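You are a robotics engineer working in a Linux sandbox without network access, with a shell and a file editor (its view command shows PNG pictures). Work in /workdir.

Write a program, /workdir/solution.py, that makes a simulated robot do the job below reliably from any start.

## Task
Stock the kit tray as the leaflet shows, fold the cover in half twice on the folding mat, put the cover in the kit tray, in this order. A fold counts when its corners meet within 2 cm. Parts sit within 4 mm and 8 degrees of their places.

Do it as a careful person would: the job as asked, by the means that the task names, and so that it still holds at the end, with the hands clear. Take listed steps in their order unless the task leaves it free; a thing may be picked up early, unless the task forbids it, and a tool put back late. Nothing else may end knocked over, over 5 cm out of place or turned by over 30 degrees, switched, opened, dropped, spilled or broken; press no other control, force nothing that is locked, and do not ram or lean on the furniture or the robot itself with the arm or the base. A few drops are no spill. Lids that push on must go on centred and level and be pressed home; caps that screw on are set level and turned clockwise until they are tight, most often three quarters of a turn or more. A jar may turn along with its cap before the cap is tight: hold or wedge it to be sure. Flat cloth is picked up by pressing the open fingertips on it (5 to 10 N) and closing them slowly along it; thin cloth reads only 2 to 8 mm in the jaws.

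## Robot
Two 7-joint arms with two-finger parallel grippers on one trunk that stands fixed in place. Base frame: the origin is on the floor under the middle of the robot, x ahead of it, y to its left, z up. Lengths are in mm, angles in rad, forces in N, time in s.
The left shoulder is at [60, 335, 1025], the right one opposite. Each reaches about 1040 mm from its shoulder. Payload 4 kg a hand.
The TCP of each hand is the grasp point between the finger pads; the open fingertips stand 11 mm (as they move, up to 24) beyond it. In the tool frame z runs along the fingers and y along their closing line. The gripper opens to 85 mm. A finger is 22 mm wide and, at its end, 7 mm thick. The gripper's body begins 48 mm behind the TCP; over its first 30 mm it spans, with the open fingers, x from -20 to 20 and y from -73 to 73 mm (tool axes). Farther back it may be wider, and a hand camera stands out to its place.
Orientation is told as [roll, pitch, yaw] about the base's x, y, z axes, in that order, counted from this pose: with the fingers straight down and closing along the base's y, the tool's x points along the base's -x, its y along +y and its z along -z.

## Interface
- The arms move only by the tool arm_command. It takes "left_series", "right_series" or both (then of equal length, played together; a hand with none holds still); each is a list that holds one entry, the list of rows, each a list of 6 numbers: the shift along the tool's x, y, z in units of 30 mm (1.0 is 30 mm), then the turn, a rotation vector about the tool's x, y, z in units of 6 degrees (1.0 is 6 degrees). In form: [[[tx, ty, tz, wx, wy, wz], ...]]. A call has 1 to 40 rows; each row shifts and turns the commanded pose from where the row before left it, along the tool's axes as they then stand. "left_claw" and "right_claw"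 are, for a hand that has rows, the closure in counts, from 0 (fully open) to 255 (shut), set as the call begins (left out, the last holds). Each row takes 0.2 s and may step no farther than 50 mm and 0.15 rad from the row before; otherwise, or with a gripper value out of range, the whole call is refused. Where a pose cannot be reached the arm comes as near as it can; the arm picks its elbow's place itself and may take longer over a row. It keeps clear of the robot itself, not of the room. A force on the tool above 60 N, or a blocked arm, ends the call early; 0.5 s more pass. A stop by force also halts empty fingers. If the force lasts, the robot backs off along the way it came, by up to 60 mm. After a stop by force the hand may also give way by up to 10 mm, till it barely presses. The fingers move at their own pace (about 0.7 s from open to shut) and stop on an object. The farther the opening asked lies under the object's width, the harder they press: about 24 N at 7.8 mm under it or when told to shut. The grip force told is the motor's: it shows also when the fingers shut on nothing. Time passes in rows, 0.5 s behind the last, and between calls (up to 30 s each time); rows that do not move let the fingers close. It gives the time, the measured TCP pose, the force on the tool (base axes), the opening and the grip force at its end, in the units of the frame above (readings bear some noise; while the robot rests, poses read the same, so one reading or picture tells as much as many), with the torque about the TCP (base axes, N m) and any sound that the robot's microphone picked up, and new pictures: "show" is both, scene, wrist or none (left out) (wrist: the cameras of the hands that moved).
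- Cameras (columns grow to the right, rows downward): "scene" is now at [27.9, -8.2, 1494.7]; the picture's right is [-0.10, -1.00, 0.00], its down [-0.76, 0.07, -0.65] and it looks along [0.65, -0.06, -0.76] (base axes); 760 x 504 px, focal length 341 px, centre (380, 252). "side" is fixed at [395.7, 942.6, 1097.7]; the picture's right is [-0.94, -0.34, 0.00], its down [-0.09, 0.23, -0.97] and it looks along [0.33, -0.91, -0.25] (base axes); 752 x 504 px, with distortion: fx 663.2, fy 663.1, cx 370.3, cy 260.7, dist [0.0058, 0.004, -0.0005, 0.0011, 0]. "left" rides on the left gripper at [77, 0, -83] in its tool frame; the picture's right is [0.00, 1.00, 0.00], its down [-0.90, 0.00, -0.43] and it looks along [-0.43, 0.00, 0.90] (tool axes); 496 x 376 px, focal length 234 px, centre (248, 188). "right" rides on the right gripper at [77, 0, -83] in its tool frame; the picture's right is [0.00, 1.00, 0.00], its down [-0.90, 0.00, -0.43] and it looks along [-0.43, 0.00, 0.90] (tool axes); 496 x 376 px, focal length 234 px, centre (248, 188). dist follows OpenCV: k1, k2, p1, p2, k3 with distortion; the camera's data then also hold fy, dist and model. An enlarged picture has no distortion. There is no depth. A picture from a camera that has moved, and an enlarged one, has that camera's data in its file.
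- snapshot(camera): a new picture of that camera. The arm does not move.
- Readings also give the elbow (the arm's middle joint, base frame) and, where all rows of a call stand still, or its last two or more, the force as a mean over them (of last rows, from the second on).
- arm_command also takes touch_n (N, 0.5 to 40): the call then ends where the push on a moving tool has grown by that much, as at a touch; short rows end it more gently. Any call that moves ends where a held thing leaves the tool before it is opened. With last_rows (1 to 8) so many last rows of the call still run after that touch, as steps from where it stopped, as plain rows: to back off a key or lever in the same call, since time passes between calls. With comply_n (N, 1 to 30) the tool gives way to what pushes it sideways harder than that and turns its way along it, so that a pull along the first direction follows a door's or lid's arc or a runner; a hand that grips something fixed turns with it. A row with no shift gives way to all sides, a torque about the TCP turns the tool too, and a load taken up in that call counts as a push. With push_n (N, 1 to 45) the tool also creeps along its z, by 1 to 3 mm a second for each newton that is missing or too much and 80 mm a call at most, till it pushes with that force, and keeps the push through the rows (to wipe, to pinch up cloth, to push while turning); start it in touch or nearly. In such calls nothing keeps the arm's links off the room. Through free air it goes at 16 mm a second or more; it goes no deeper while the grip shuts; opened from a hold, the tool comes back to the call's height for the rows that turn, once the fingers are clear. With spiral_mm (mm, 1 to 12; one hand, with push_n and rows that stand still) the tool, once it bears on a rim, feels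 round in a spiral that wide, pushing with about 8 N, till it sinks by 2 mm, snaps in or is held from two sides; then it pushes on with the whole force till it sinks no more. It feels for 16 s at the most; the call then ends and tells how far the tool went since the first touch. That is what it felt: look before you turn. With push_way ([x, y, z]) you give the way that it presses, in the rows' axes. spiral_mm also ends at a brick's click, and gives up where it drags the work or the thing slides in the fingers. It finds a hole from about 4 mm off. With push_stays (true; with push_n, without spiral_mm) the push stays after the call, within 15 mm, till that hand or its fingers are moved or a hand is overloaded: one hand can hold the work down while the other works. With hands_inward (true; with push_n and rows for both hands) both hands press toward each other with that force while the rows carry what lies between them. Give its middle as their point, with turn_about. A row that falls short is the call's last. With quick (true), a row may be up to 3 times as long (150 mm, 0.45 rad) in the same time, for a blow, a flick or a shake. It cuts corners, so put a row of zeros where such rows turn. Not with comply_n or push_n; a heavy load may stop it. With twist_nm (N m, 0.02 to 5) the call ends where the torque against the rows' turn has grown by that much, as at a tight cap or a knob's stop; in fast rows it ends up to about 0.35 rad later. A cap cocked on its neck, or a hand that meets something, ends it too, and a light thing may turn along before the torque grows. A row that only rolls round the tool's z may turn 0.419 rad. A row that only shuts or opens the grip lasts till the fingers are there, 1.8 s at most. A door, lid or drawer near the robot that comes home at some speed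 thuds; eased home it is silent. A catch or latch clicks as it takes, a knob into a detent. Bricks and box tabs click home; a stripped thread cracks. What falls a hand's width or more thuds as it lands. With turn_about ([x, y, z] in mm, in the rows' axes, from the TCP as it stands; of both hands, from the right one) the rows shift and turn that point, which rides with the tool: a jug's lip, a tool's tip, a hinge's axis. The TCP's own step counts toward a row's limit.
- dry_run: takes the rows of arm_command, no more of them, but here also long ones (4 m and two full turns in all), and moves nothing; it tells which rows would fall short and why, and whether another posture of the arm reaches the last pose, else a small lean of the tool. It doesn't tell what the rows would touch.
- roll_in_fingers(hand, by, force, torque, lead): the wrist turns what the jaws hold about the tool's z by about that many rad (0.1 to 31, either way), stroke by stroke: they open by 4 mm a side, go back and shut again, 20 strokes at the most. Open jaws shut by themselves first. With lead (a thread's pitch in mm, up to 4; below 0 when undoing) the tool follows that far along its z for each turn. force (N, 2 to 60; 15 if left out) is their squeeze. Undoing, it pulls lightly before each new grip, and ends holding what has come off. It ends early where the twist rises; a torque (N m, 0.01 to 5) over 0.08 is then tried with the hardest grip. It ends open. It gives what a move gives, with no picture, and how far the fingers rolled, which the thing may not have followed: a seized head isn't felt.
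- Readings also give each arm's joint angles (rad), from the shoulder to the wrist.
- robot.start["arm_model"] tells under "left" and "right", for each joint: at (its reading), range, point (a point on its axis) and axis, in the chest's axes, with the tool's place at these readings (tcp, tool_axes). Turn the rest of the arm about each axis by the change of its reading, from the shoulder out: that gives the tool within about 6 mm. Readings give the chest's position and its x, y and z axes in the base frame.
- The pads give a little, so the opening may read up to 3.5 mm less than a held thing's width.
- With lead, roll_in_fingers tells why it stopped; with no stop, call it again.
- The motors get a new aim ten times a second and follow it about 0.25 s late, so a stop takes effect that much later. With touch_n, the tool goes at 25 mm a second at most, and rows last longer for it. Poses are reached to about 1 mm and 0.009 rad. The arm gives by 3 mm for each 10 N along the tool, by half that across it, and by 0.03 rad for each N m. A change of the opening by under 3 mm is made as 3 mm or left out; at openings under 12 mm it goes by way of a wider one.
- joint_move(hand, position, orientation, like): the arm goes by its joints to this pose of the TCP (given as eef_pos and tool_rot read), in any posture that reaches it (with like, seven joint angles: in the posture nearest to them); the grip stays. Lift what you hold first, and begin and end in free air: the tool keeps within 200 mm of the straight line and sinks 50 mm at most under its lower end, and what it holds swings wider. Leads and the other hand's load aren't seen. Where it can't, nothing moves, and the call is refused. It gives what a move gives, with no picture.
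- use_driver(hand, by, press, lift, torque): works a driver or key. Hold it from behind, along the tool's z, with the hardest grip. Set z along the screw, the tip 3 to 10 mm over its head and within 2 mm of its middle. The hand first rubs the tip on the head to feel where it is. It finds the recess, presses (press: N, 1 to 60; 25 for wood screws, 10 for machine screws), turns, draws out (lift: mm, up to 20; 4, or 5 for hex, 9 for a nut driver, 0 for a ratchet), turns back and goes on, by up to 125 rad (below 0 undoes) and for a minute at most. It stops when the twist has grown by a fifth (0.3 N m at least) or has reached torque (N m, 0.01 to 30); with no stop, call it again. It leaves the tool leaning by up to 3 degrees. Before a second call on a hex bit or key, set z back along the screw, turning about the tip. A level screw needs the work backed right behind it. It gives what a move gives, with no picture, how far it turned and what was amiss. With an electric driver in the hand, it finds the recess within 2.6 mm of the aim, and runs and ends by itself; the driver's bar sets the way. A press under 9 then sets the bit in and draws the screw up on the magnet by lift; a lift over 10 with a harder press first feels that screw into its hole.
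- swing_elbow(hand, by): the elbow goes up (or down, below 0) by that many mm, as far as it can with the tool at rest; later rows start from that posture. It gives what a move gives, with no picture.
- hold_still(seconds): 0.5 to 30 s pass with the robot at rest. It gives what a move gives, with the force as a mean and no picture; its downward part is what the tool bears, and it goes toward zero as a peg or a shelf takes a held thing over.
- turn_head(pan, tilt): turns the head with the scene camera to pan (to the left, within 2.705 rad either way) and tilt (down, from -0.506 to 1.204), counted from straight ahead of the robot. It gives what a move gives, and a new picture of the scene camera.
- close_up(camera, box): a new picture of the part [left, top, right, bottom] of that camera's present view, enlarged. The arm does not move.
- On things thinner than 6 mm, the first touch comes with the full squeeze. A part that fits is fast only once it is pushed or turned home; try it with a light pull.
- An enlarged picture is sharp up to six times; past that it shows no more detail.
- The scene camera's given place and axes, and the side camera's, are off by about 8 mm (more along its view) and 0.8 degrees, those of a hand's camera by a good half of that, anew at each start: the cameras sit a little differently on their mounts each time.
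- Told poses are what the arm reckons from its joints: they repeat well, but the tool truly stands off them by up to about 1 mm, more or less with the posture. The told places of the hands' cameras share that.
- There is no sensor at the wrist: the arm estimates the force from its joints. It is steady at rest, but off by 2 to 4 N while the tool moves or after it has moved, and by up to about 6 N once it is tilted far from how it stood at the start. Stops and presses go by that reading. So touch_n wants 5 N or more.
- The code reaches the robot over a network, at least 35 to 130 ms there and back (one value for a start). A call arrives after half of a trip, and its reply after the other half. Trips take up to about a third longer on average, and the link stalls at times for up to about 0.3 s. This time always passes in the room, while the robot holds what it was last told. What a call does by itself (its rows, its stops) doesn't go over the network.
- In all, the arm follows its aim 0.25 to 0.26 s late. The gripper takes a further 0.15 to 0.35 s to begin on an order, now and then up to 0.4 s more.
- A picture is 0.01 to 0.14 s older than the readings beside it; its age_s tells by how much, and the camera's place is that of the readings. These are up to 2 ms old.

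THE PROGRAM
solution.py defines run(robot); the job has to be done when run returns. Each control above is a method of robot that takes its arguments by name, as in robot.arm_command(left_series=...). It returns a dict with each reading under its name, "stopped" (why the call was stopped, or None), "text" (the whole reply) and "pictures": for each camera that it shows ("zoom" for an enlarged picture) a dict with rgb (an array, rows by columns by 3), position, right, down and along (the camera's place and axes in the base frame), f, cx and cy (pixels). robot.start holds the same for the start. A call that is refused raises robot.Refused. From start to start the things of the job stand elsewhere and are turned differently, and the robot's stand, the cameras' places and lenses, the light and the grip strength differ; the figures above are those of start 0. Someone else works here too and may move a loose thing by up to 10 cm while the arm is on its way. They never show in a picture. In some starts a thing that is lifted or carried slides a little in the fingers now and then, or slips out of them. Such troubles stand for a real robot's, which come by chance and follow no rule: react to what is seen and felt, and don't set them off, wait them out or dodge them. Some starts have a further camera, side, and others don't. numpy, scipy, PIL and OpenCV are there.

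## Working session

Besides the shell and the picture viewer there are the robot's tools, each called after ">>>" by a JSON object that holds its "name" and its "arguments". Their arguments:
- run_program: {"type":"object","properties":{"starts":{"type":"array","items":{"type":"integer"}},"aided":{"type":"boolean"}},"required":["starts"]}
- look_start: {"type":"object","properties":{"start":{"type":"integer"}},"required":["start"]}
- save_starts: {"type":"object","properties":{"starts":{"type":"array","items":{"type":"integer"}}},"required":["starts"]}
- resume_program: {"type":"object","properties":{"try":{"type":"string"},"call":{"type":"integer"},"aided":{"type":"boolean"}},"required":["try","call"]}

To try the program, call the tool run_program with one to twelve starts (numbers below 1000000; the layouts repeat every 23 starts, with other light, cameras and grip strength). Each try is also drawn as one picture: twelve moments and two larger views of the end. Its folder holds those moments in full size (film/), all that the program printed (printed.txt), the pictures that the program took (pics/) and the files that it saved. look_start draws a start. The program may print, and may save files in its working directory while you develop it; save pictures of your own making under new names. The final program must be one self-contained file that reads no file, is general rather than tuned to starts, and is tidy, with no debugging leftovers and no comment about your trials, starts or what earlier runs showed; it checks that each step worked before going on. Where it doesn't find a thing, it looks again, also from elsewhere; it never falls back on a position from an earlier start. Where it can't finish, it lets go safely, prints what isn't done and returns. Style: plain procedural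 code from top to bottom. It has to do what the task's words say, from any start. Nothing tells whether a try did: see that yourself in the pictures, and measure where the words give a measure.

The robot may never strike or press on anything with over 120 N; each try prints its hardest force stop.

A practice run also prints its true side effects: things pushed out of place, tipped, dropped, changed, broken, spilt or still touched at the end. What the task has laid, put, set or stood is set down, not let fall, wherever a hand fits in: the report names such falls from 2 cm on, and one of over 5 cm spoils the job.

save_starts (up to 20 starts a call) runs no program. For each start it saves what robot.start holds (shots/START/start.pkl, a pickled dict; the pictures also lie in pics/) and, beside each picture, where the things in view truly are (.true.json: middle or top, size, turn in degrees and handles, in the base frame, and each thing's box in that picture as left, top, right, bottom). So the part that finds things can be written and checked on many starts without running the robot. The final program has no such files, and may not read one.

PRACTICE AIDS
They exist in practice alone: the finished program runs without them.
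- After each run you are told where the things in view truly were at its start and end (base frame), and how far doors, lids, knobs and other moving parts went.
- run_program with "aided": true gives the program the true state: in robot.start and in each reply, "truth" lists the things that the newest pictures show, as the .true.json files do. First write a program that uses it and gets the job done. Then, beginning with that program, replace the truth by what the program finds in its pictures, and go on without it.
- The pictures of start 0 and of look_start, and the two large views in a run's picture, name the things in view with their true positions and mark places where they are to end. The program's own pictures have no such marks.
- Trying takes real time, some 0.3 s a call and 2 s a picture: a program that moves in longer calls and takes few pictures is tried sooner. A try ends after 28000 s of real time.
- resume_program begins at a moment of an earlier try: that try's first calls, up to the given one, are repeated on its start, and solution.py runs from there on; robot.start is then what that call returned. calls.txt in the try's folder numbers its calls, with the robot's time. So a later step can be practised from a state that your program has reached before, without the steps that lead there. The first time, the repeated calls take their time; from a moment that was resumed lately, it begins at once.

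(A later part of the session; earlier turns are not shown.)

>>> {"name": "run_program", "arguments": {"starts": [125,126,127,128,129,130,131,132,133,134,135,136], "aided": true}}

```text
start 125: the program ran to its end; ended at 2246 s after 1091 calls; force stops 0; side effects: none; picture: runs/053_start125/film.png
truly, at the start (base frame, mm): thread spool middle [640.0, -40.0, 773.0], turned -153.0 degrees; webbing coil middle [567.0, -219.0, 752.0], turned -69.0 degrees; piping reel middle [531.0, -4.0, 752.0], turned -89.0 degrees; webbing coil middle [559.0, -327.0, 752.0], turned 69.0 degrees; piping reel middle [531.0, -484.0, 752.0], turned -146.0 degrees; tack box middle [620.0, -443.0, 762.0], turned -69.0 degrees; cover middle [696.0, 282.0, 765.0], its own corners [[769.0, 327.0, 743.0], [753.0, 194.0, 743.0], [736.0, 264.0, 766.0], [624.0, 362.0, 743.0]], 19% lying open; folding mat top [718.0, 292.0, 742.0], turned -90.0 degrees; kit tray top [818.0, -248.0, 744.0], turned -90.0 degrees; kit tray middle [778.0, -248.0, 765.0], turned -90.0 degrees
truly, at the end (base frame, mm): thread spool middle [659.0, -140.0, 777.0], turned -150.0 degrees; webbing coil middle [660.0, -212.0, 781.0], turned -65.0 degrees; piping reel middle [659.0, -284.0, 756.0], turned -95.0 degrees; webbing coil middle [661.0, -212.0, 756.0], turned 64.0 degrees; piping reel middle [660.0, -284.0, 781.0], turned -142.0 degrees; tack box middle [661.0, -356.0, 766.0], turned -90.0 degrees; cover middle [816.0, -239.0, 749.0], its own corners [[738.0, -139.0, 745.0], [727.0, -146.0, 751.0], [727.0, -143.0, 750.0], [737.0, -141.0, 753.0]], 24% lying open; folding mat top [718.0, 292.0, 742.0], turned -90.0 degrees; kit tray top [818.0, -248.0, 744.0], turned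 -90.0 degrees; kit tray middle [778.0, -248.0, 765.0], turned -90.0 degrees

start 126: the program ran to its end; ended at 913 s after 580 calls; force stops 0; side effects: none; picture: runs/053_start126/film.png
truly, at the start (base frame, mm): thread spool middle [510.0, -126.0, 773.0], turned -164.0 degrees; webbing coil middle [669.0, -123.0, 752.0], turned 0.0 degrees; piping reel middle [588.0, -147.0, 752.0], turned -96.0 degrees; webbing coil middle [564.0, -449.0, 752.0], turned 155.0 degrees; piping reel middle [559.0, -267.0, 752.0], turned -110.0 degrees; tack box middle [578.0, -564.0, 762.0], turned -10.0 degrees; cover middle [675.0, 274.0, 764.0], its own corners [[758.0, 306.0, 743.0], [704.0, 183.0, 743.0], [708.0, 241.0, 784.0], [574.0, 354.0, 743.0]], 23% lying open; folding mat top [718.0, 192.0, 742.0], turned -90.0 degrees; kit tray top [818.0, -348.0, 744.0], turned -90.0 degrees; kit tray middle [778.0, -348.0, 765.0], turned -90.0 degrees
truly, at the end (base frame, mm): thread spool middle [661.0, -239.0, 777.0], turned -161.0 degrees; webbing coil middle [660.0, -311.0, 781.0], turned 4.0 degrees; piping reel middle [661.0, -383.0, 756.0], turned -103.0 degrees; webbing coil middle [660.0, -312.0, 756.0], turned -142.0 degrees; piping reel middle [661.0, -383.0, 781.0], turned -106.0 degrees; tack box middle [661.0, -455.0, 766.0], turned -90.0 degrees; cover middle [684.0, 180.0, 758.0], its own corners [[622.0, 286.0, 743.0], [655.0, 108.0, 743.0], [708.0, 44.0, 743.0], [650.0, 215.0, 756.0]], 30% lying open; folding mat top [718.0, 192.0, 742.0], turned -90.0 degrees; kit tray top [818.0, -348.0, 744.0], turned -90.0 degrees; kit tray middle [778.0, -348.0, 765.0], turned -90.0 degrees
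Not done: folding the cover and putting it in the tray; the cover could not be spread out.

start 127: the program ran to its end; ended at 565 s after 314 calls; force stops 0; side effects: none; picture: runs/053_start127/film.png
truly, at the start (base frame, mm): thread spool middle [537.0, -358.0, 773.0], turned -9.0 degrees; webbing coil middle [527.0, -58.0, 752.0], turned 22.0 degrees; piping reel middle [688.0, -75.0, 752.0], turned 138.0 degrees; webbing coil middle [567.0, -142.0, 752.0], turned 39.0 degrees; piping reel middle [552.0, -231.0, 752.0], turned -59.0 degrees; tack box middle [565.0, -494.0, 762.0], turned -70.0 degrees; cover middle [681.0, 249.0, 764.0], its own corners [[769.0, 273.0, 743.0], [726.0, 149.0, 743.0], [694.0, 200.0, 783.0], [612.0, 357.0, 756.0]], 22% lying open; kit tray top [818.0, -298.0, 744.0], turned -90.0 degrees
truly, at the end (base frame, mm): thread spool middle [660.0, -191.0, 777.0], turned -6.0 degrees; webbing coil middle [660.0, -262.0, 781.0], turned 24.0 degrees; piping reel middle [660.0, -334.0, 781.0], turned 141.0 degrees; webbing coil middle [661.0, -261.0, 756.0], turned 34.0 degrees; piping reel middle [660.0, -333.0, 756.0], turned -65.0 degrees; tack box middle [658.0, -406.0, 766.0], turned -90.0 degrees; cover middle [812.0, -298.0, 749.0], its own corners [[735.0, -196.0, 748.0], [722.0, -212.0, 752.0], [725.0, -197.0, 745.0], [738.0, -193.0, 750.0]], 25% lying open; folding mat top [718.0, 242.0, 742.0], turned -90.0 degrees; kit tray top [818.0, -298.0, 744.0], turned -90.0 degrees; kit tray middle [778.0, -298.0, 765.0], turned -90.0 degrees

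start 128: the program ran to its end; ended at 837 s after 436 calls; force stops 0; side effects: none; picture: runs/053_start128/film.png
truly, at the start (base frame, mm): thread spool middle [628.0, -588.0, 773.0], turned -25.0 degrees; webbing coil middle [688.0, -87.0, 752.0], turned -101.0 degrees; piping reel middle [612.0, -156.0, 752.0], turned -15.0 degrees; webbing coil middle [551.0, -501.0, 752.0], turned 123.0 degrees; piping reel middle [531.0, -313.0, 752.0], turned 7.0 degrees; tack box middle [526.0, -604.0, 762.0], turned -178.0 degrees; cover middle [708.0, 252.0, 769.0], its own corners [[805.0, 252.0, 743.0], [704.0, 158.0, 743.0], [751.0, 161.0, 759.0], [677.0, 367.0, 745.0]], 21% lying open; kit tray top [818.0, -348.0, 744.0], turned -90.0 degrees; kit tray middle [778.0, -348.0, 765.0], turned -90.0 degrees
truly, at the end (base frame, mm): thread spool middle [660.0, -239.0, 777.0], turned -23.0 degrees; webbing coil middle [660.0, -312.0, 781.0], turned -97.0 degrees; piping reel middle [660.0, -384.0, 756.0], turned -36.0 degrees; webbing coil middle [660.0, -312.0, 756.0], turned 117.0 degrees; piping reel middle [659.0, -384.0, 781.0], turned 11.0 degrees; tack box middle [661.0, -455.0, 766.0], turned 90.0 degrees; cover middle [811.0, -339.0, 748.0], its own corners [[736.0, -237.0, 747.0], [719.0, -242.0, 748.0], [717.0, -245.0, 749.0], [728.0, -249.0, 745.0]], 25% lying open; folding mat top [718.0, 192.0, 742.0], turned -90.0 degrees; kit tray top [818.0, -348.0, 744.0], turned -90.0 degrees; kit tray middle [778.0, -348.0, 765.0], turned -90.0 degrees

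start 129: the program ran to its end; ended at 620 s after 330 calls; force stops 0; side effects: none; picture: runs/053_start129/film.png
truly, at the start (base frame, mm): thread spool middle [564.0, -101.0, 773.0], turned -171.0 degrees; webbing coil middle [639.0, -123.0, 752.0], turned 11.0 degrees; piping reel middle [550.0, -199.0, 752.0], turned -66.0 degrees; webbing coil middle [698.0, -579.0, 752.0], turned -136.0 degrees; piping reel middle [553.0, -346.0, 752.0], turned 123.0 degrees; tack box middle [560.0, -459.0, 762.0], turned 141.0 degrees; cover middle [690.0, 195.0, 764.0], its own corners [[771.0, 226.0, 743.0], [741.0, 99.0, 743.0], [706.0, 175.0, 789.0], [620.0, 250.0, 743.0]], 21% lying open; kit tray top [818.0, -348.0, 744.0], turned -90.0 degrees; kit tray middle [778.0, -348.0, 765.0], turned -90.0 degrees
truly, at the end (base frame, mm): thread spool middle [661.0, -240.0, 777.0], turned -168.0 degrees; webbing coil middle [661.0, -312.0, 756.0], turned 5.0 degrees; piping reel middle [660.0, -384.0, 756.0], turned -71.0 degrees; webbing coil middle [659.0, -312.0, 781.0], turned -133.0 degrees; piping reel middle [661.0, -383.0, 781.0], turned 126.0 degrees; tack box middle [660.0, -456.0, 766.0], turned 90.0 degrees; cover middle [808.0, -351.0, 749.0], its own corners [[709.0, -266.0, 750.0], [713.0, -274.0, 745.0], [719.0, -257.0, 746.0], [712.0, -260.0, 746.0]], 25% lying open; folding mat top [718.0, 192.0, 742.0], turned -90.0 degrees; kit tray top [818.0, -348.0, 744.0], turned -90.0 degrees; kit tray middle [778.0, -348.0, 765.0], turned -90.0 degrees

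start 130: the program ran to its end; ended at 813 s after 427 calls; force stops 0; side effects: none; picture: runs/053_start130/film.png
truly, at the start (base frame, mm): thread spool middle [631.0, -74.0, 774.0], turned -135.0 degrees; webbing coil middle [722.0, -142.0, 752.0], turned -86.0 degrees; piping reel middle [604.0, -149.0, 752.0], turned 27.0 degrees; webbing coil middle [561.0, -342.0, 752.0], turned -74.0 degrees; piping reel middle [541.0, -239.0, 752.0], turned -107.0 degrees; tack box middle [729.0, -593.0, 762.0], turned -108.0 degrees; cover middle [669.0, 286.0, 762.0], its own corners [[758.0, 315.0, 743.0], [707.0, 194.0, 743.0], [666.0, 253.0, 802.0], [597.0, 391.0, 743.0]], 27% lying open; folding mat top [718.0, 192.0, 742.0], turned -90.0 degrees; kit tray top [818.0, -348.0, 744.0], turned -90.0 degrees; kit tray middle [778.0, -348.0, 765.0], turned -90.0 degrees
truly, at the end (base frame, mm): thread spool middle [661.0, -240.0, 777.0], turned -132.0 degrees; webbing coil middle [661.0, -311.0, 781.0], turned -83.0 degrees; piping reel middle [661.0, -384.0, 756.0], turned 22.0 degrees; webbing coil middle [661.0, -312.0, 756.0], turned -79.0 degrees; piping reel middle [661.0, -383.0, 781.0], turned -103.0 degrees; tack box middle [662.0, -455.0, 766.0], turned -90.0 degrees; cover middle [805.0, -342.0, 748.0], its own corners [[718.0, -248.0, 748.0], [712.0, -274.0, 758.0], [707.0, -253.0, 751.0], [721.0, -250.0, 752.0]], 26% lying open; folding mat top [718.0, 192.0, 742.0], turned -90.0 degrees; kit tray top [818.0, -348.0, 744.0], turned -90.0 degrees; kit tray middle [778.0, -348.0, 765.0], turned -90.0 degrees

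start 131: the program ran to its end; ended at 1688 s after 834 calls; force stops 0; side effects: none; picture: runs/053_start131/film.png
truly, at the start (base frame, mm): thread spool middle [566.0, -448.0, 773.0], turned 49.0 degrees; webbing coil middle [543.0, -212.0, 752.0], turned -106.0 degrees; piping reel middle [752.0, -212.0, 752.0], turned 132.0 degrees; webbing coil middle [565.0, -528.0, 752.0], turned 67.0 degrees; piping reel middle [558.0, -320.0, 752.0], turned 136.0 degrees; tack box middle [570.0, -678.0, 762.0], turned -79.0 degrees; cover middle [656.0, 75.0, 763.0], its own corners [[756.0, 109.0, 744.0], [692.0, -17.0, 743.0], [668.0, 51.0, 795.0], [538.0, 203.0, 743.0]], 29% lying open; folding mat top [718.0, 92.0, 742.0], turned -90.0 degrees; kit tray top [818.0, -448.0, 744.0], turned -90.0 degrees; kit tray middle [778.0, -448.0, 765.0], turned -90.0 degrees
truly, at the end (base frame, mm): thread spool middle [660.0, -341.0, 777.0], turned 52.0 degrees; webbing coil middle [661.0, -412.0, 781.0], turned -103.0 degrees; piping reel middle [660.0, -484.0, 781.0], turned 136.0 degrees; webbing coil middle [661.0, -412.0, 756.0], turned 66.0 degrees; piping reel middle [661.0, -484.0, 756.0], turned 136.0 degrees; tack box middle [659.0, -556.0, 766.0], turned -90.0 degrees; cover middle [787.0, -38.0, 747.0], its own corners [[720.0, 76.0, 757.0], [681.0, 28.0, 743.0], [678.0, 28.0, 744.0], [722.0, 76.0, 753.0]], 28% lying open; folding mat top [718.0, 92.0, 742.0], turned -90.0 degrees; kit tray top [818.0, -448.0, 744.0], turned -90.0 degrees
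Not done: folding the cover and putting it in the tray; the cover's corners could not be made to meet.

start 132: the program ran to its end; ended at 331 s after 239 calls; force stops 0; side effects: wkit coil0 on the floor; wkit coil1 on the floor; picture: runs/053_start132/film.png
truly, at the start (base frame, mm): thread spool middle [703.0, -97.0, 773.0], turned 102.0 degrees; webbing coil middle [552.0, -57.0, 752.0], turned -15.0 degrees; piping reel middle [491.0, -150.0, 752.0], turned 32.0 degrees; webbing coil middle [617.0, -513.0, 752.0], turned -151.0 degrees; piping reel middle [561.0, -282.0, 752.0], turned -142.0 degrees; tack box middle [557.0, -380.0, 762.0], turned 46.0 degrees; cover middle [657.0, 202.0, 765.0], its own corners [[742.0, 239.0, 743.0], [683.0, 116.0, 743.0], [686.0, 157.0, 806.0], [566.0, 273.0, 743.0]], 22% lying open; folding mat top [718.0, 242.0, 742.0], turned -90.0 degrees; kit tray top [818.0, -298.0, 744.0], turned -90.0 degrees; kit tray middle [778.0, -298.0, 765.0], turned -90.0 degrees
truly, at the end (base frame, mm): thread spool middle [612.0, -114.0, 782.0], turned 96.0 degrees; webbing coil middle [402.0, -364.0, 25.0], turned 76.0 degrees; piping reel middle [491.0, -150.0, 752.0], turned 32.0 degrees; webbing coil middle [480.0, -261.0, 12.0], turned -157.0 degrees; piping reel middle [559.0, -281.0, 752.0], turned -143.0 degrees; tack box middle [556.0, -380.0, 764.0], turned 50.0 degrees; cover middle [657.0, 202.0, 765.0], its own corners [[742.0, 239.0, 743.0], [683.0, 116.0, 743.0], [686.0, 157.0, 806.0], [566.0, 273.0, 743.0]], 22% lying open; folding mat top [718.0, 242.0, 742.0], turned -90.0 degrees; kit tray top [742.0, -259.0, 768.0], turned -103.0 degrees; kit tray middle [703.0, -247.0, 788.0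], turned -103.0 degrees
Not done: stocking the kit tray, folding the cover and putting it in the tray; the coil could not be put into the tray.

start 133: the program ran to its end; ended at 802 s after 446 calls; force stops 0; side effects: none; picture: runs/053_start133/film.png
truly, at the start (base frame, mm): thread spool middle [522.0, -617.0, 773.0], turned -85.0 degrees; webbing coil middle [572.0, -318.0, 752.0], turned 177.0 degrees; piping reel middle [636.0, -146.0, 752.0], turned 65.0 degrees; webbing coil middle [539.0, -418.0, 752.0], turned -95.0 degrees; piping reel middle [552.0, -188.0, 752.0], turned -133.0 degrees; tack box middle [583.0, -569.0, 762.0], turned 6.0 degrees; cover middle [710.0, 241.0, 763.0], its own corners [[789.0, 286.0, 743.0], [768.0, 154.0, 743.0], [721.0, 215.0, 794.0], [613.0, 304.0, 743.0]], 22% lying open; folding mat top [718.0, 192.0, 742.0], turned -90.0 degrees; kit tray top [818.0, -348.0, 744.0], turned -90.0 degrees; kit tray middle [778.0, -348.0, 765.0], turned -90.0 degrees
truly, at the end (base frame, mm): thread spool middle [660.0, -241.0, 777.0], turned -96.0 degrees; webbing coil middle [659.0, -312.0, 756.0], turned 171.0 degrees; piping reel middle [660.0, -384.0, 756.0], turned 60.0 degrees; webbing coil middle [659.0, -312.0, 781.0], turned -92.0 degrees; piping reel middle [660.0, -384.0, 781.0], turned -131.0 degrees; tack box middle [659.0, -456.0, 766.0], turned -90.0 degrees; cover middle [807.0, -341.0, 749.0], its own corners [[712.0, -250.0, 745.0], [723.0, -252.0, 747.0], [723.0, -251.0, 745.0], [717.0, -244.0, 768.0]], 25% lying open; folding mat top [718.0, 192.0, 742.0], turned -90.0 degrees; kit tray top [818.0, -348.0, 744.0], turned -90.0 degrees; kit tray middle [778.0, -348.0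, 765.0], turned -90.0 degrees

start 134: the program ran to its end; ended at 607 s after 368 calls; force stops 0; side effects: none; picture: runs/053_start134/film.png
truly, at the start (base frame, mm): thread spool middle [532.0, -356.0, 773.0], turned -96.0 degrees; webbing coil middle [549.0, -123.0, 752.0], turned -146.0 degrees; piping reel middle [646.0, -127.0, 752.0], turned -113.0 degrees; webbing coil middle [556.0, -447.0, 752.0], turned -123.0 degrees; piping reel middle [567.0, -277.0, 752.0], turned 76.0 degrees; tack box middle [631.0, -605.0, 762.0], turned -105.0 degrees; cover middle [651.0, 284.0, 764.0], its own corners [[749.0, 307.0, 744.0], [680.0, 189.0, 743.0], [662.0, 245.0, 802.0], [578.0, 375.0, 743.0]], 25% lying open; folding mat top [718.0, 192.0, 742.0], turned -90.0 degrees; kit tray top [818.0, -348.0, 744.0], turned -90.0 degrees; kit tray middle [778.0, -348.0, 765.0], turned -90.0 degrees
truly, at the end (base frame, mm): thread spool middle [660.0, -240.0, 777.0], turned -93.0 degrees; webbing coil middle [661.0, -311.0, 781.0], turned -129.0 degrees; piping reel middle [661.0, -384.0, 756.0], turned -118.0 degrees; webbing coil middle [661.0, -311.0, 756.0], turned -129.0 degrees; piping reel middle [661.0, -383.0, 781.0], turned 80.0 degrees; tack box middle [658.0, -457.0, 766.0], turned -90.0 degrees; cover middle [819.0, -345.0, 749.0], its own corners [[734.0, -244.0, 751.0], [739.0, -244.0, 751.0], [740.0, -244.0, 745.0], [732.0, -257.0, 751.0]], 24% lying open; folding mat top [718.0, 192.0, 742.0], turned -90.0 degrees; kit tray top [818.0, -348.0, 744.0], turned -90.0 degrees; kit tray middle [778.0, -348.0, 765.0], turned -90.0 degrees

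start 135: the program ran to its end; ended at 631 s after 351 calls; force stops 0; side effects: none; picture: runs/053_start135/film.png
truly, at the start (base frame, mm): thread spool middle [569.0, -408.0, 773.0], turned -30.0 degrees; webbing coil middle [547.0, -51.0, 752.0], turned -69.0 degrees; piping reel middle [668.0, -39.0, 752.0], turned 165.0 degrees; webbing coil middle [703.0, -496.0, 752.0], turned -110.0 degrees; piping reel middle [531.0, -322.0, 752.0], turned 84.0 degrees; tack box middle [530.0, -502.0, 762.0], turned -10.0 degrees; cover middle [678.0, 377.0, 765.0], its own corners [[758.0, 426.0, 743.0], [731.0, 289.0, 743.0], [718.0, 347.0, 799.0], [596.0, 438.0, 743.0]], 24% lying open; folding mat top [718.0, 292.0, 742.0], turned -90.0 degrees; kit tray top [818.0, -248.0, 744.0], turned -90.0 degrees; kit tray middle [778.0, -248.0, 765.0], turned -90.0 degrees
truly, at the end (base frame, mm): thread spool middle [659.0, -141.0, 777.0], turned -25.0 degrees; webbing coil middle [660.0, -213.0, 756.0], turned -73.0 degrees; piping reel middle [660.0, -284.0, 781.0], turned 168.0 degrees; webbing coil middle [659.0, -212.0, 781.0], turned -106.0 degrees; piping reel middle [660.0, -284.0, 756.0], turned 77.0 degrees; tack box middle [659.0, -356.0, 766.0], turned -90.0 degrees; cover middle [802.0, -234.0, 750.0], its own corners [[711.0, -151.0, 748.0], [714.0, -148.0, 758.0], [703.0, -151.0, 762.0], [711.0, -149.0, 749.0]], 25% lying open; folding mat top [718.0, 292.0, 742.0], turned -90.0 degrees; kit tray top [818.0, -248.0, 744.0], turned -90.0 degrees; kit tray middle [778.0, -248.0, 765.0], turned -90.0 degrees

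start 136: the program ran to its end; ended at 1118 s after 574 calls; force stops 0; side effects: none; picture: runs/053_start136/film.png
truly, at the start (base frame, mm): thread spool middle [607.0, -534.0, 773.0], turned -93.0 degrees; webbing coil middle [640.0, -23.0, 752.0], turned 90.0 degrees; piping reel middle [565.0, -142.0, 752.0], turned -94.0 degrees; webbing coil middle [557.0, -305.0, 752.0], turned 178.0 degrees; piping reel middle [534.0, -221.0, 752.0], turned -144.0 degrees; tack box middle [603.0, -450.0, 762.0], turned 177.0 degrees; cover middle [674.0, 373.0, 763.0], its own corners [[758.0, 374.0, 743.0], [680.0, 270.0, 743.0], [698.0, 325.0, 791.0], [619.0, 486.0, 743.0]], 22% lying open; folding mat top [718.0, 292.0, 742.0], turned -90.0 degrees; kit tray top [818.0, -248.0, 744.0], turned -90.0 degrees; kit tray middle [778.0, -248.0, 765.0], turned -90.0 degrees
truly, at the end (base frame, mm): thread spool middle [659.0, -141.0, 777.0], turned -134.0 degrees; webbing coil middle [660.0, -212.0, 781.0], turned 93.0 degrees; piping reel middle [660.0, -284.0, 756.0], turned -100.0 degrees; webbing coil middle [660.0, -213.0, 756.0], turned 173.0 degrees; piping reel middle [660.0, -285.0, 781.0], turned -141.0 degrees; tack box middle [660.0, -357.0, 766.0], turned 90.0 degrees; cover middle [800.0, -246.0, 751.0], its own corners [[703.0, -162.0, 765.0], [707.0, -172.0, 749.0], [710.0, -154.0, 748.0], [705.0, -160.0, 754.0]], 24% lying open; folding mat top [718.0, 292.0, 742.0], turned -90.0 degrees; kit tray top [818.0, -248.0, 744.0], turned -90.0 degrees; kit tray middle [778.0, -248.0, 765.0], turned -90.0 degrees
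```

```bash
cd /workdir; ls; ls dev | head -150; wc -l dev/{head,motion,dbg,vision,survey,stock,rescue,cloth,fold,main}.py; ls runs | tail -15
```

```text
__pycache__
dev
pics
runs
shots
solution.py
start0
view
BA007.pkl
E007.pkl
allenv.py
base0.py
base1.py
box.pkl
cam.py
cl.sh
cloth.py
cloth_032.py
cloth_old.py
cloth_v13.py
corner.py
data.py
dbg.py
exp10.py
exp11.py
exp12.py
exp13.py
exp14.py
exp2.py
exp3.py
exp4.py
exp5.py
exp6.py
exp7.py
exp8.py
exp9.py
exp_common.py
fin.py
fold.py
fold_032.py
fold_047.py
fold_050.py
fold_v13.py
head.py
kin.py
lg.sh
main.py
mk.sh
mkd.sh
mkr.py
motion.py
names.py
rescue.py
sheet.py
sl.sh
sp.sh
stock.py
survey.py
t_acc.py
t_asym.py
t_ba.py
t_box.py
t_box2.py
t_cal.py
t_coarse.py
t_col.py
t_corn.py
t_corner.py
t_crop.py
t_edge.py
t_face.py
t_fing.py
t_flat.py
t_fold.py
t_fold1.py
t_fold2.py
t_fold3.py
t_gap.py
t_hang2.py
t_laid.py
t_lead.py
t_mock.py
t_peg.py
t_pick.py
t_pinch.py
t_pinch2.py
t_plan.py
t_red.py
t_resc.py
t_resc2.py
t_resc3.py
t_resc4.py
t_seq.py
t_sheet.py
t_side.py
t_skew.py
t_spr.py
t_stage.py
t_strip.py
t_strip2.py
t_tips.py
t_tray.py
t_view.py
t_view2.py
vision.py
x1.py
x10.py
x11.py
x12.py
x13.py
x14.py
x15.py
x15b.py
x16.py
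x17.py
x18.py
x19.py
x2.py
x20.py
x21.py
x22.py
x3.py
x4.py
x5.py
x6.py
x7.py
x8.py
x9.py
xc.py
   41 dev/head.py
  185 dev/motion.py
   62 dev/dbg.py
  342 dev/vision.py
   72 dev/survey.py
  239 dev/stock.py
  234 dev/rescue.py
  405 dev/cloth.py
  338 dev/fold.py
   25 dev/main.py
 1943 total
052_start121
052_start123
052_start124
053_start125
053_start126
053_start127
053_start128
053_start129
053_start130
053_start131
053_start132
053_start133
053_start134
053_start135
053_start136
```

```bash
cd /workdir; cat dev/fold.py
```

```text
def lip_pose(x, y, z, jaws):
    """The right hand pointing at the table's edge, with the end of its lower pad at this height over the table."""
    pose = vec(x, y, room["table"] + z, -np.pi / 2, CLAMP_LEAN, 0)
    pose[:3] += jaws / 2 * vec(np.cos(CLAMP_LEAN), 0, np.sin(CLAMP_LEAN)) - tip_length(jaws) * axes(pose)[:, 2]
    return pose


def come_to_edge(robot, x, y):
    route = [lip_pose(x - 20, max(y - 150, -30), 120, CLAMP), lip_pose(x - 10, y, 20, CLAMP), lip_pose(x, y, -26, CLAMP)]
    return move(robot, {"right": route}, grip={"right": CLAMP}, rest=1)


def feel_edge(robot):
    """Find the table's near edge by touching it until two touches agree."""
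    near, y = room["mat"][0] - MAT_SIZE[0] / 2, max(room["mat"][1] - 100, 90)
    touches = [near - 50]
    come_to_edge(robot, near - 60, y)
    while len(touches) < 3 or abs(touches[-1] - touches[-2]) > 2.5:
        move(robot, {"right": lip_pose(touches[-1] - 10, y, -26, CLAMP)}, rest=1)
        if len(touches) > 7 or move(robot, {"right": lip_pose(near + 10, y, -26, CLAMP)}, step=4, touch_n=5):
            raise RuntimeError("the table's edge was not found")
        touches.append(here("right")[0] - lip_pose(0, y, -26, CLAMP)[0])
    room["edge"] = touches[-1]
    LOG('C edge', touches)
    move(robot, {"right": [lip_pose(near - 70, y, -26, CLAMP), lip_pose(near - 80, y - 50, 120, CLAMP), parked("right")]})


def ends_along(picture, place, way, reach):
    """Where the cover begins and ends on the line through the place, counted along its bearing."""
    grid = lattice((-reach, -8), (reach + 0.1, 8.1), 0.5)
    run = grid[is_cover(plan_view(picture, local_to_base(np.r_[place, way], grid), mat_top() + 2)).mean(1) > 0.5, 0, 0]
    LOG('C along', place, round(way, 2), run[[0, -1]] if len(run) else None)
    return run[[0, -1]] if len(run) else vec(0, 0)


def middle_along(picture, place, way, length):
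    first, last = ends_along(picture, place, way, length / 2 + 45)
    return (first + last) / 2 if abs(last - first - length) < 25 else None


def first_lines(view):
    """In each row of a plan view, the index at which the top layer ends: at a fine line or with the cloth."""
    shade = cv2.GaussianBlur(np.log(np.ascontiguousarray(view).sum(-1) + 10), (0, 0), 0.8, sigmaY=3)
    sharp = np.abs(shade - cv2.GaussianBlur(shade, (0, 1), 2))
    return np.argmax((sharp > 0.008 + 4 * np.median(sharp)) | ~is_cover(view), axis=1)


def near_edges(picture, frame, low, high):
    """The x at which the top layer, and that at which the whole cover, ends toward the robot in this box of the frame."""
    grid = lattice(low, high, 0.4)[::-1].transpose(1, 0, 2)
    view = plan_view(picture, local_to_base(frame, grid), mat_top() + 1.5)
    return grid[0, 0, 0] - 0.4 * np.median([first_lines(view), np.argmin(is_cover(view), axis=1)], axis=1)


def loose_tips(picture, frame):
    """The corners that show in the packet's outline near the frame's origin, in that frame."""
    outline = cover_outline(picture, frame[:2] - 80, frame[:2] + 80)
    if outline is None:
        return np.zeros((1, 2))
    outline = base_to_local(frame, outline)
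    inward = outline @ (1, -1)
    return outline[(inward == minimum_filter1d(inward, 7, mode="wrap")) & (inward < inward.min() + 32)]


def first_fold(robot, corners):
    """Lift the cover by the middles of its sides, so that it hangs in halves, and draw it up over the table's edge."""
    depth = COVER_SIZE[0]
    across, ahead = unit(corners[2:].mean(0) - corners[:2].mean(0)), bearing(corners[1:3].mean(0) - corners[[0, 3]].mean(0))
    spots = {"left": corners[2:].mean(0) - 22 * across, "right": corners[:2].mean(0) + 22 * across}
    poses = {hand: pinch_pose(hand, spot, ahead) for hand, spot in spots.items()}
    if any(pose is None for pose in poses.values()):
        return False
    move(robot, {hand: shifted(pose, z=depth / 2 - 15) for hand, pose in poses.items()}, rest=2, grip={hand: PINCH for hand in HANDS})
    for hand, side in zip(HANDS, (1, -1)):
        off = middle_along(snap(robot, hand), spots[hand] - 14 * side * across, ahead, depth)
        if off is None:
            return False
        poses[hand][:2] += (off - 1) * heading(ahead)
    if not all(pinch_flat(robot, hand, pose) for hand, pose in poses.items()):
        return False
    points, yaws = {hand: pinch_point(hand)[:2] for hand in HANDS}, {hand: here(hand)[3] for hand in HANDS}
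    width, high, end = norm(points["left"] - points["right"]), depth / 2 + 35, depth / 2 - 31

    def abreast(*route):
        return {hand: [(room["edge"] + x, room["mat"][1] + side * width / 2, height, yaws[hand] - ahead) for x, height in route]
                for hand, side in zip(HANDS, (1, -1))}

    if not (carry_cloth(robot, {hand: [(*points[hand], height, yaws[hand]) for height in (100, high)] for hand in HANDS}, step=20)
            and carry_cloth(robot, abreast((-51, high), (-51, 110)), step=25)
            and carry_cloth(robot, abreast((39, 60), (end - 21, 24), (end, 12)), step=20)):
        return False
    stay(robot, HANDS, 3, grip={hand: 30 for hand in HANDS})
    carry_cloth(robot, abreast((end, 100)))
    return True


def halves_meet(robot, corners):
    """Whether the strip's top layer comes as far as the lower one at both its ends."""
    picture = look_at_mat(robot)[0]
    ends = [near_edges(picture, np.r_[place, 0], (-25, -18), (50, 18)) for place in (corners[0] + (0, 32), corners[3] - (0, 32))]
    LOG('C halves', [round(top - whole) for top, whole in ends])
    return all(top - whole < 12 for top, whole in ends)


def top_lead(robot, frame):
    """How far the packet's upper half reaches past the lower one at the loose corners; below 0 if it falls short."""
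    picture = look_at_mat(robot)[0]
    tips = loose_tips(picture, frame)
    right, left = tips[np.argmin(tips[:, 1])], tips[np.argmax(tips[:, 1])]
    top = near_edges(picture, frame, right - (12, 34), (max(left[0], right[0]) + 22, right[1] - 12))[0]
    return (left - right).mean() * (1 if top - right[0] > max((left - right)[0] / 2, 7) else -1)


def clamp_overhang(robot, y):
    """Take both layers where they stand out over the table's edge: one finger under them, one over them."""
    x = room["edge"] - 1
    if not (come_to_edge(robot, x - 30, y)
            and move(robot, {"right": [lip_pose(x + dx, y, z, CLAMP) for dx, z in ((0, -26), (0, 9), (4, 11))]}, step=8)):
        return False
    for jaws in (40, 26, 13, 0):
        move(robot, {"right": lip_pose(x + 4, y, 11, jaws)}, grip={"right": jaws}, rest=1)
    stay(robot, ["right"], 1)
    return opening("right") > 1.6


def second_fold(robot, corners):
    """Lift the strip by the middles of its long sides, draw it up over the table's edge and steer its fold toward the tray.

    The right hand's roll shifts one half against the other, so the strip is laid anew until its corners meet.
    """
    length, along = COVER_SIZE[1], bearing(corners[2:].mean(0) - corners[:2].mean(0))
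    near, far = vec(room["edge"] + 15, corners[[0, 3], 1].mean()), corners[1:3].mean(0) - vec(26, 0)
    if not move(robot, {"left": shifted(pinch_pose("left", far, along), z=length / 2 - 20)}, rest=2, grip={"left": PINCH}):
        return False
    picture = snap(robot, "left")
    offs = [middle_along(picture, place, along, length) for place in (near, far)]
    crease = ends_along(picture, far, 0, 60)[1]
    if None in offs or abs(crease - 26) > 20:
        return False
    far += (crease - 26, offs[1] + 2.7)
    if not (clamp_overhang(robot, near[1] + offs[0] + 16) and pinch_flat(robot, "left", pinch_pose("left", far, along))):
        return False
    left, right, yaw = pinch_point("left"), pinch_point("right"), here("left")[3]
    (x, y, _), half, quarter = (left + right) / 2, (left - right)[0] / 2, np.pi / 2

    def carry(*route, step=15):
        goals = {"left": [], "right": []}
        for x, y, height, way, roll in route:
            goals["left"].append(held_at("left", vec(x, y) + half * heading(way), height, yaw + way))
            pose = np.r_[vec(x, y) - half * heading(way), mat_top() + height + 2, way - quarter - roll, (1.0 if roll else 1.25) * heading(way)]
            goals["right"].append(shifted(pose, *-tip_length(0) * axes(pose)[:, 2]))
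        return all(pose is not None for pose in goals["left"]) and move(robot, goals, step=step) and all(map(grips_cloth, HANDS))

    edge, lane, high, roll = room["edge"], min(room["mat"][1] + 90, 290), length / 2 + 14, 0.6
    goal = vec(room["tray"][0] + 9 - 0.3 * max(room["mat"][1] - 170, 0), room["mat"][1] - 218)
    lift = (x, y, 20, 0, 0), (x + 30, y, 120, 0, 0)
    for attempt in range(4):
        bend = [(goal[0] - 110 + 110 * np.sin(way), lane - 110 + 110 * np.cos(way), 14, quarter - way, roll) for way in np.linspace(0, quarter, 7)]
        if not (carry(*lift, (x + 40, y, high, 0, 0), step=20)
                and carry((x + 20, lane, high, quarter / 3, 0), (x - 30, lane, high, quarter * 2 / 3, 0), (edge - 52, lane, high, quarter, 0),
                          (edge - 52, lane, 70, quarter, 0), step=25)
                and carry((edge + 23, lane, 35, quarter, roll / 2), (edge + 83, lane, 16, quarter, roll), bend[0])
                and carry(*bend[1:])
                and carry((*goal, 14, 0, roll))):
            return False
        lead = top_lead(robot, np.r_[goal + (-92, 180), 0])
        DELTA('laid %d roll %.2f lead %.0f' % (attempt, roll, lead))
        if -6 < lead < 11:
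            break
        lift = (*goal + (-20, 38), 70, 0, roll / 2), (*goal + (-90, 138), 160, 0, 0)
        roll = np.clip(roll + (lead - 3) / 35, 0.1, 1.45)
    stay(robot, HANDS, 3, grip={"left": 30, "right": 14})
    poses = {hand: here(hand) for hand in HANDS}
    move(robot, {"left": [shifted(poses["left"], z=25), shifted(poses["left"], z=100)],
                 "right": [shifted(poses["right"], x=-30, z=10), shifted(poses["right"], x=-60, z=100)]}, step=12)
    return True


def corners_in(picture, frame):
    """In the packet's frame: the top layer's corner, and the corners of lower layers that stand out beyond it."""
    tips = loose_tips(picture, frame)
    top = outer = tips[np.argmin(tips @ (1, -1))]
    for _ in range(3):
        grid = lattice((top[0] + 4, outer[1] - 42), (top[0] + 28, outer[1] + 30), 0.4)
        y = outer[1] - 42 + 0.4 * np.median(first_lines(plan_view(picture, local_to_base(frame, grid), mat_top() + 1.5)))
        top = vec(near_edges(picture, frame, (outer[0] - 30, y - 18), (outer[0] + 28, y - 2))[0], y)
    lower = tips[np.linalg.norm(tips - top, axis=1) > 5]
    return top + (-2.5, 4.5), lower if len(lower) else tips


def see_corners(robot, hand, frame):
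    """Look at the packet's loose corners from beyond them."""
    pose = np.r_[at_level(local_to_base(frame, (-40, 75)), mat_top() + 200), home_yaw(hand) + np.pi / 2 + frame[2], 0, 0]
    move(robot, {hand: shifted(pose, *-axes(pose) @ HAND_CAMERA)}, rest=2, grip={hand: 85})
    region = at_level(local_to_base(frame, lattice((-45, -85), (96, 46), 10)), mat_top())
    return corners_in(zoom_on(robot, hand, snap(robot, hand), region), frame)


def span_of(points):
    return np.linalg.norm(points[:, None] - points, axis=-1).max()


def pull_top(robot, hand, frame, spot, way):
    """Pinch up the top layer at a spot of the packet's frame, and put it down again farther along this way."""
    if pinch_top(robot, hand, frame, spot):
        DELTA('top pinch %.1f' % opening(hand))
        one_layer = opening(hand) < 4
        lifted, shift = shifted(here(hand), z=12), local_to_base(frame, way * one_layer + (0, 2)) - frame[:2]
        move(robot, {hand: [lifted, shifted(lifted, *shift), shifted(lifted, *shift, -6)]}, step=6, rest=1)
    stay(robot, [hand], 3, grip={hand: 30})
    move(robot, {hand: shifted(here(hand), z=90)}, step=20)


def match_corners(robot, hand, corners, limit):
    """Draw the top layer's corner onto the lower ones; true if all the corners that show then meet within the limit."""
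    frame = corner_frame(corners)
    for attempt in range(4):
        top, lower = see_corners(robot, hand, frame)
        way = (lower.min(0) + lower.max(0)) / 2 - top
        LOG('C view', '#%d' % _D['n'], True, hand, frame.tolist(), (-40, 75), 200, 0, _D.get('idx'))
        LOG('C corners', top, lower.round().tolist(), 'way', way, 'est %.1f' % span_of(np.r_[[top], lower]))
        DELTA('seen')
        if span_of(np.r_[[top], lower]) < limit:
            return True
        if attempt == 3 or span_of(lower) > limit or way[0] < -16 - 6 * attempt:
            return False
        pull_top(robot, hand, frame, top + (48, -60), way)


def pinch_fold(robot, corners, inset):
    """Pinch along the middle of the last fold, which gathers all layers."""
    frame, fold = corner_frame(corners), vec(corners[:, 0].mean(), corners[:2, 1].mean())
    inward = heading(frame[2] + np.pi / 2)
    poses = [pinch_pose("right", fold + inset * inward, frame[2] - change) for change in np.arange(0, 0.8, 0.05)]
    pose = next((pose for pose in poses if pose is not None and norm(pose[4:]) < 0.55), None)
    if pose is None or not move(robot, {"right": shifted(pose, z=90)}, rest=2, grip={"right": PINCH}):
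        return False
    pose = shifted(pose, *inward * ends_along(snap(robot, "right"), fold, bearing(inward), 40)[0])
    move(robot, {"right": shifted(pose, z=40)})
    move(robot, {"right": shifted(pose, z=10)}, step=5, touch_n=7)
    return press_and_close(robot, "right")


def draw_into_bay(robot):
    """Draw the packet, held low by its fold, over the rim into the tray's large bay."""
    rim, start = TRAY_SIZE[1] / 2, here("right")
    x, y = base_to_local(room["tray"], pinch_point("right"))
    stations = [(0.25, rim + 65, 34), (0.2, rim + 35, 42), (0.1, rim - 30, 42), (0, rim - 110, 25), (0, -62, 16), (0, -82, 14)]
    route = [(*local_to_base(room["tray"], (BAY - 4 + over * (BAY - 4 - x), along)), height, start[3])
             for over, along, height in stations if along < max(y - 25, -70)]
    if move(robot, {"right": shifted(start, z=12)}, step=8):
        carry_cloth(robot, {"right": route}, step=15)


def see_packet(robot):
    """The cover's outline anywhere between the mat and the tray, seen from the right hand, or None."""
    move(robot, {"right": over_tray(-90, 100, 330, -np.pi, 0.3)}, rest=2, grip={"right": 85})
    picture = blacked(snap(robot, "right"), [middle + solid(kind, (-2, 0)) for kind, middle in known_parts()])
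    return cover_outline(picture, room["tray"][:2] - 220, room["mat"][:2] + MAT_SIZE / 2)


def stow_cover(robot, corners):
    """Bring the packet into the tray; gives its corners there, or None if it has come apart or will not go in."""
    bay = np.r_[local_to_base(room["tray"], (BAY, 0)), room["tray"][2]]
    for attempt in range(6):
        TAG('stow', attempt)
        if pinch_fold(robot, corners, 9 + 3 * (attempt % 3)):
            DELTA('pinched')
            draw_into_bay(robot)
        stay(robot, ["right"], 3, grip={"right": 26 if grips_cloth("right") else PINCH})
        rise(robot, 150)
        outline = see_packet(robot)
        DELTA('end')
        C(robot, 'end', 'none')
        if outline is None or not is_rectangle(outline, COVER_SIZE / 2):
            break
        LOG('C bay', outside(bay, BAY_SIZE, outline).max())
        corners = corners_of(outline)
        if outside(bay, BAY_SIZE, outline).max() < 6:
            return corners
    return None


def fetch_back(robot):
    """If the cover has left the mat for the tray, lift it out by its top layer and bring it back."""
    for attempt in range(3):
        outline = see_packet(robot)
        if outline is None or outside(room["mat"], MAT_SIZE, outline.mean(0)) < 0:
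            return
        TAG('fetch', attempt)
        frame = corner_frame(corners_of(outline))
        if pinch_top(robot, "right", frame, base_to_local(frame, outline.mean(0)) * (0.65 + 0.2 * attempt)):
            carry_cloth(robot, {"right": [(*pinch_point("right")[:2], 120, here("right")[3])]}, step=15)
        give_up_hold(robot)


def fold_cover(robot, limit):
    """Spread the cover and fold it twice; gives the packet's corners, or None if it has to be done again."""
    corners = spread_cover(robot)
    C(robot, 'flat')
    MARK()
    TAG('fold 1')
    if not first_fold(robot, corners):
        return None
    outline = see_cover(robot)
    C(robot, 'strip')
    TAG('fold 2')
    corners = corners_of(outline)
    if not (is_rectangle(outline, COVER_SIZE / (2, 1)) and halves_meet(robot, corners) and second_fold(robot, corners)):
        return None
    outline = see_cover(robot)
    C(robot, 'packet')
    TAG('match')
    if not (is_rectangle(outline, COVER_SIZE / 2) and match_corners(robot, "left", corners_of(outline), limit)):
        return None
    outline = see_cover(robot)
    C(robot, 'tidy')
    return corners_of(outline) if is_rectangle(outline, COVER_SIZE / 2) else None


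def pack_cover(robot):
    """Fold the cover and stow it, all over again and a little less fussily each time that its corners do not meet."""
    park(robot)
    feel_edge(robot)
    room["scene"] = developed("scene", face_head(robot, room["mat"][:2] - vec(0, 100)))
    LOG('ROOM', {k: v for k, v in room.items() if k not in ('arm_model', 'scene')})
    for attempt, limit in enumerate((12, 13, 14, 16, 18, 20, 20)):
        if attempt:
            LOG('C again')
            give_up_hold(robot)
            fetch_back(robot)
        corners = fold_cover(robot, limit + 1)
        corners = None if corners is None else stow_cover(robot, corners)
        if corners is not None and match_corners(robot, "right", corners, limit):
            return
    raise RuntimeError("the cover's corners could not be made to meet")
```

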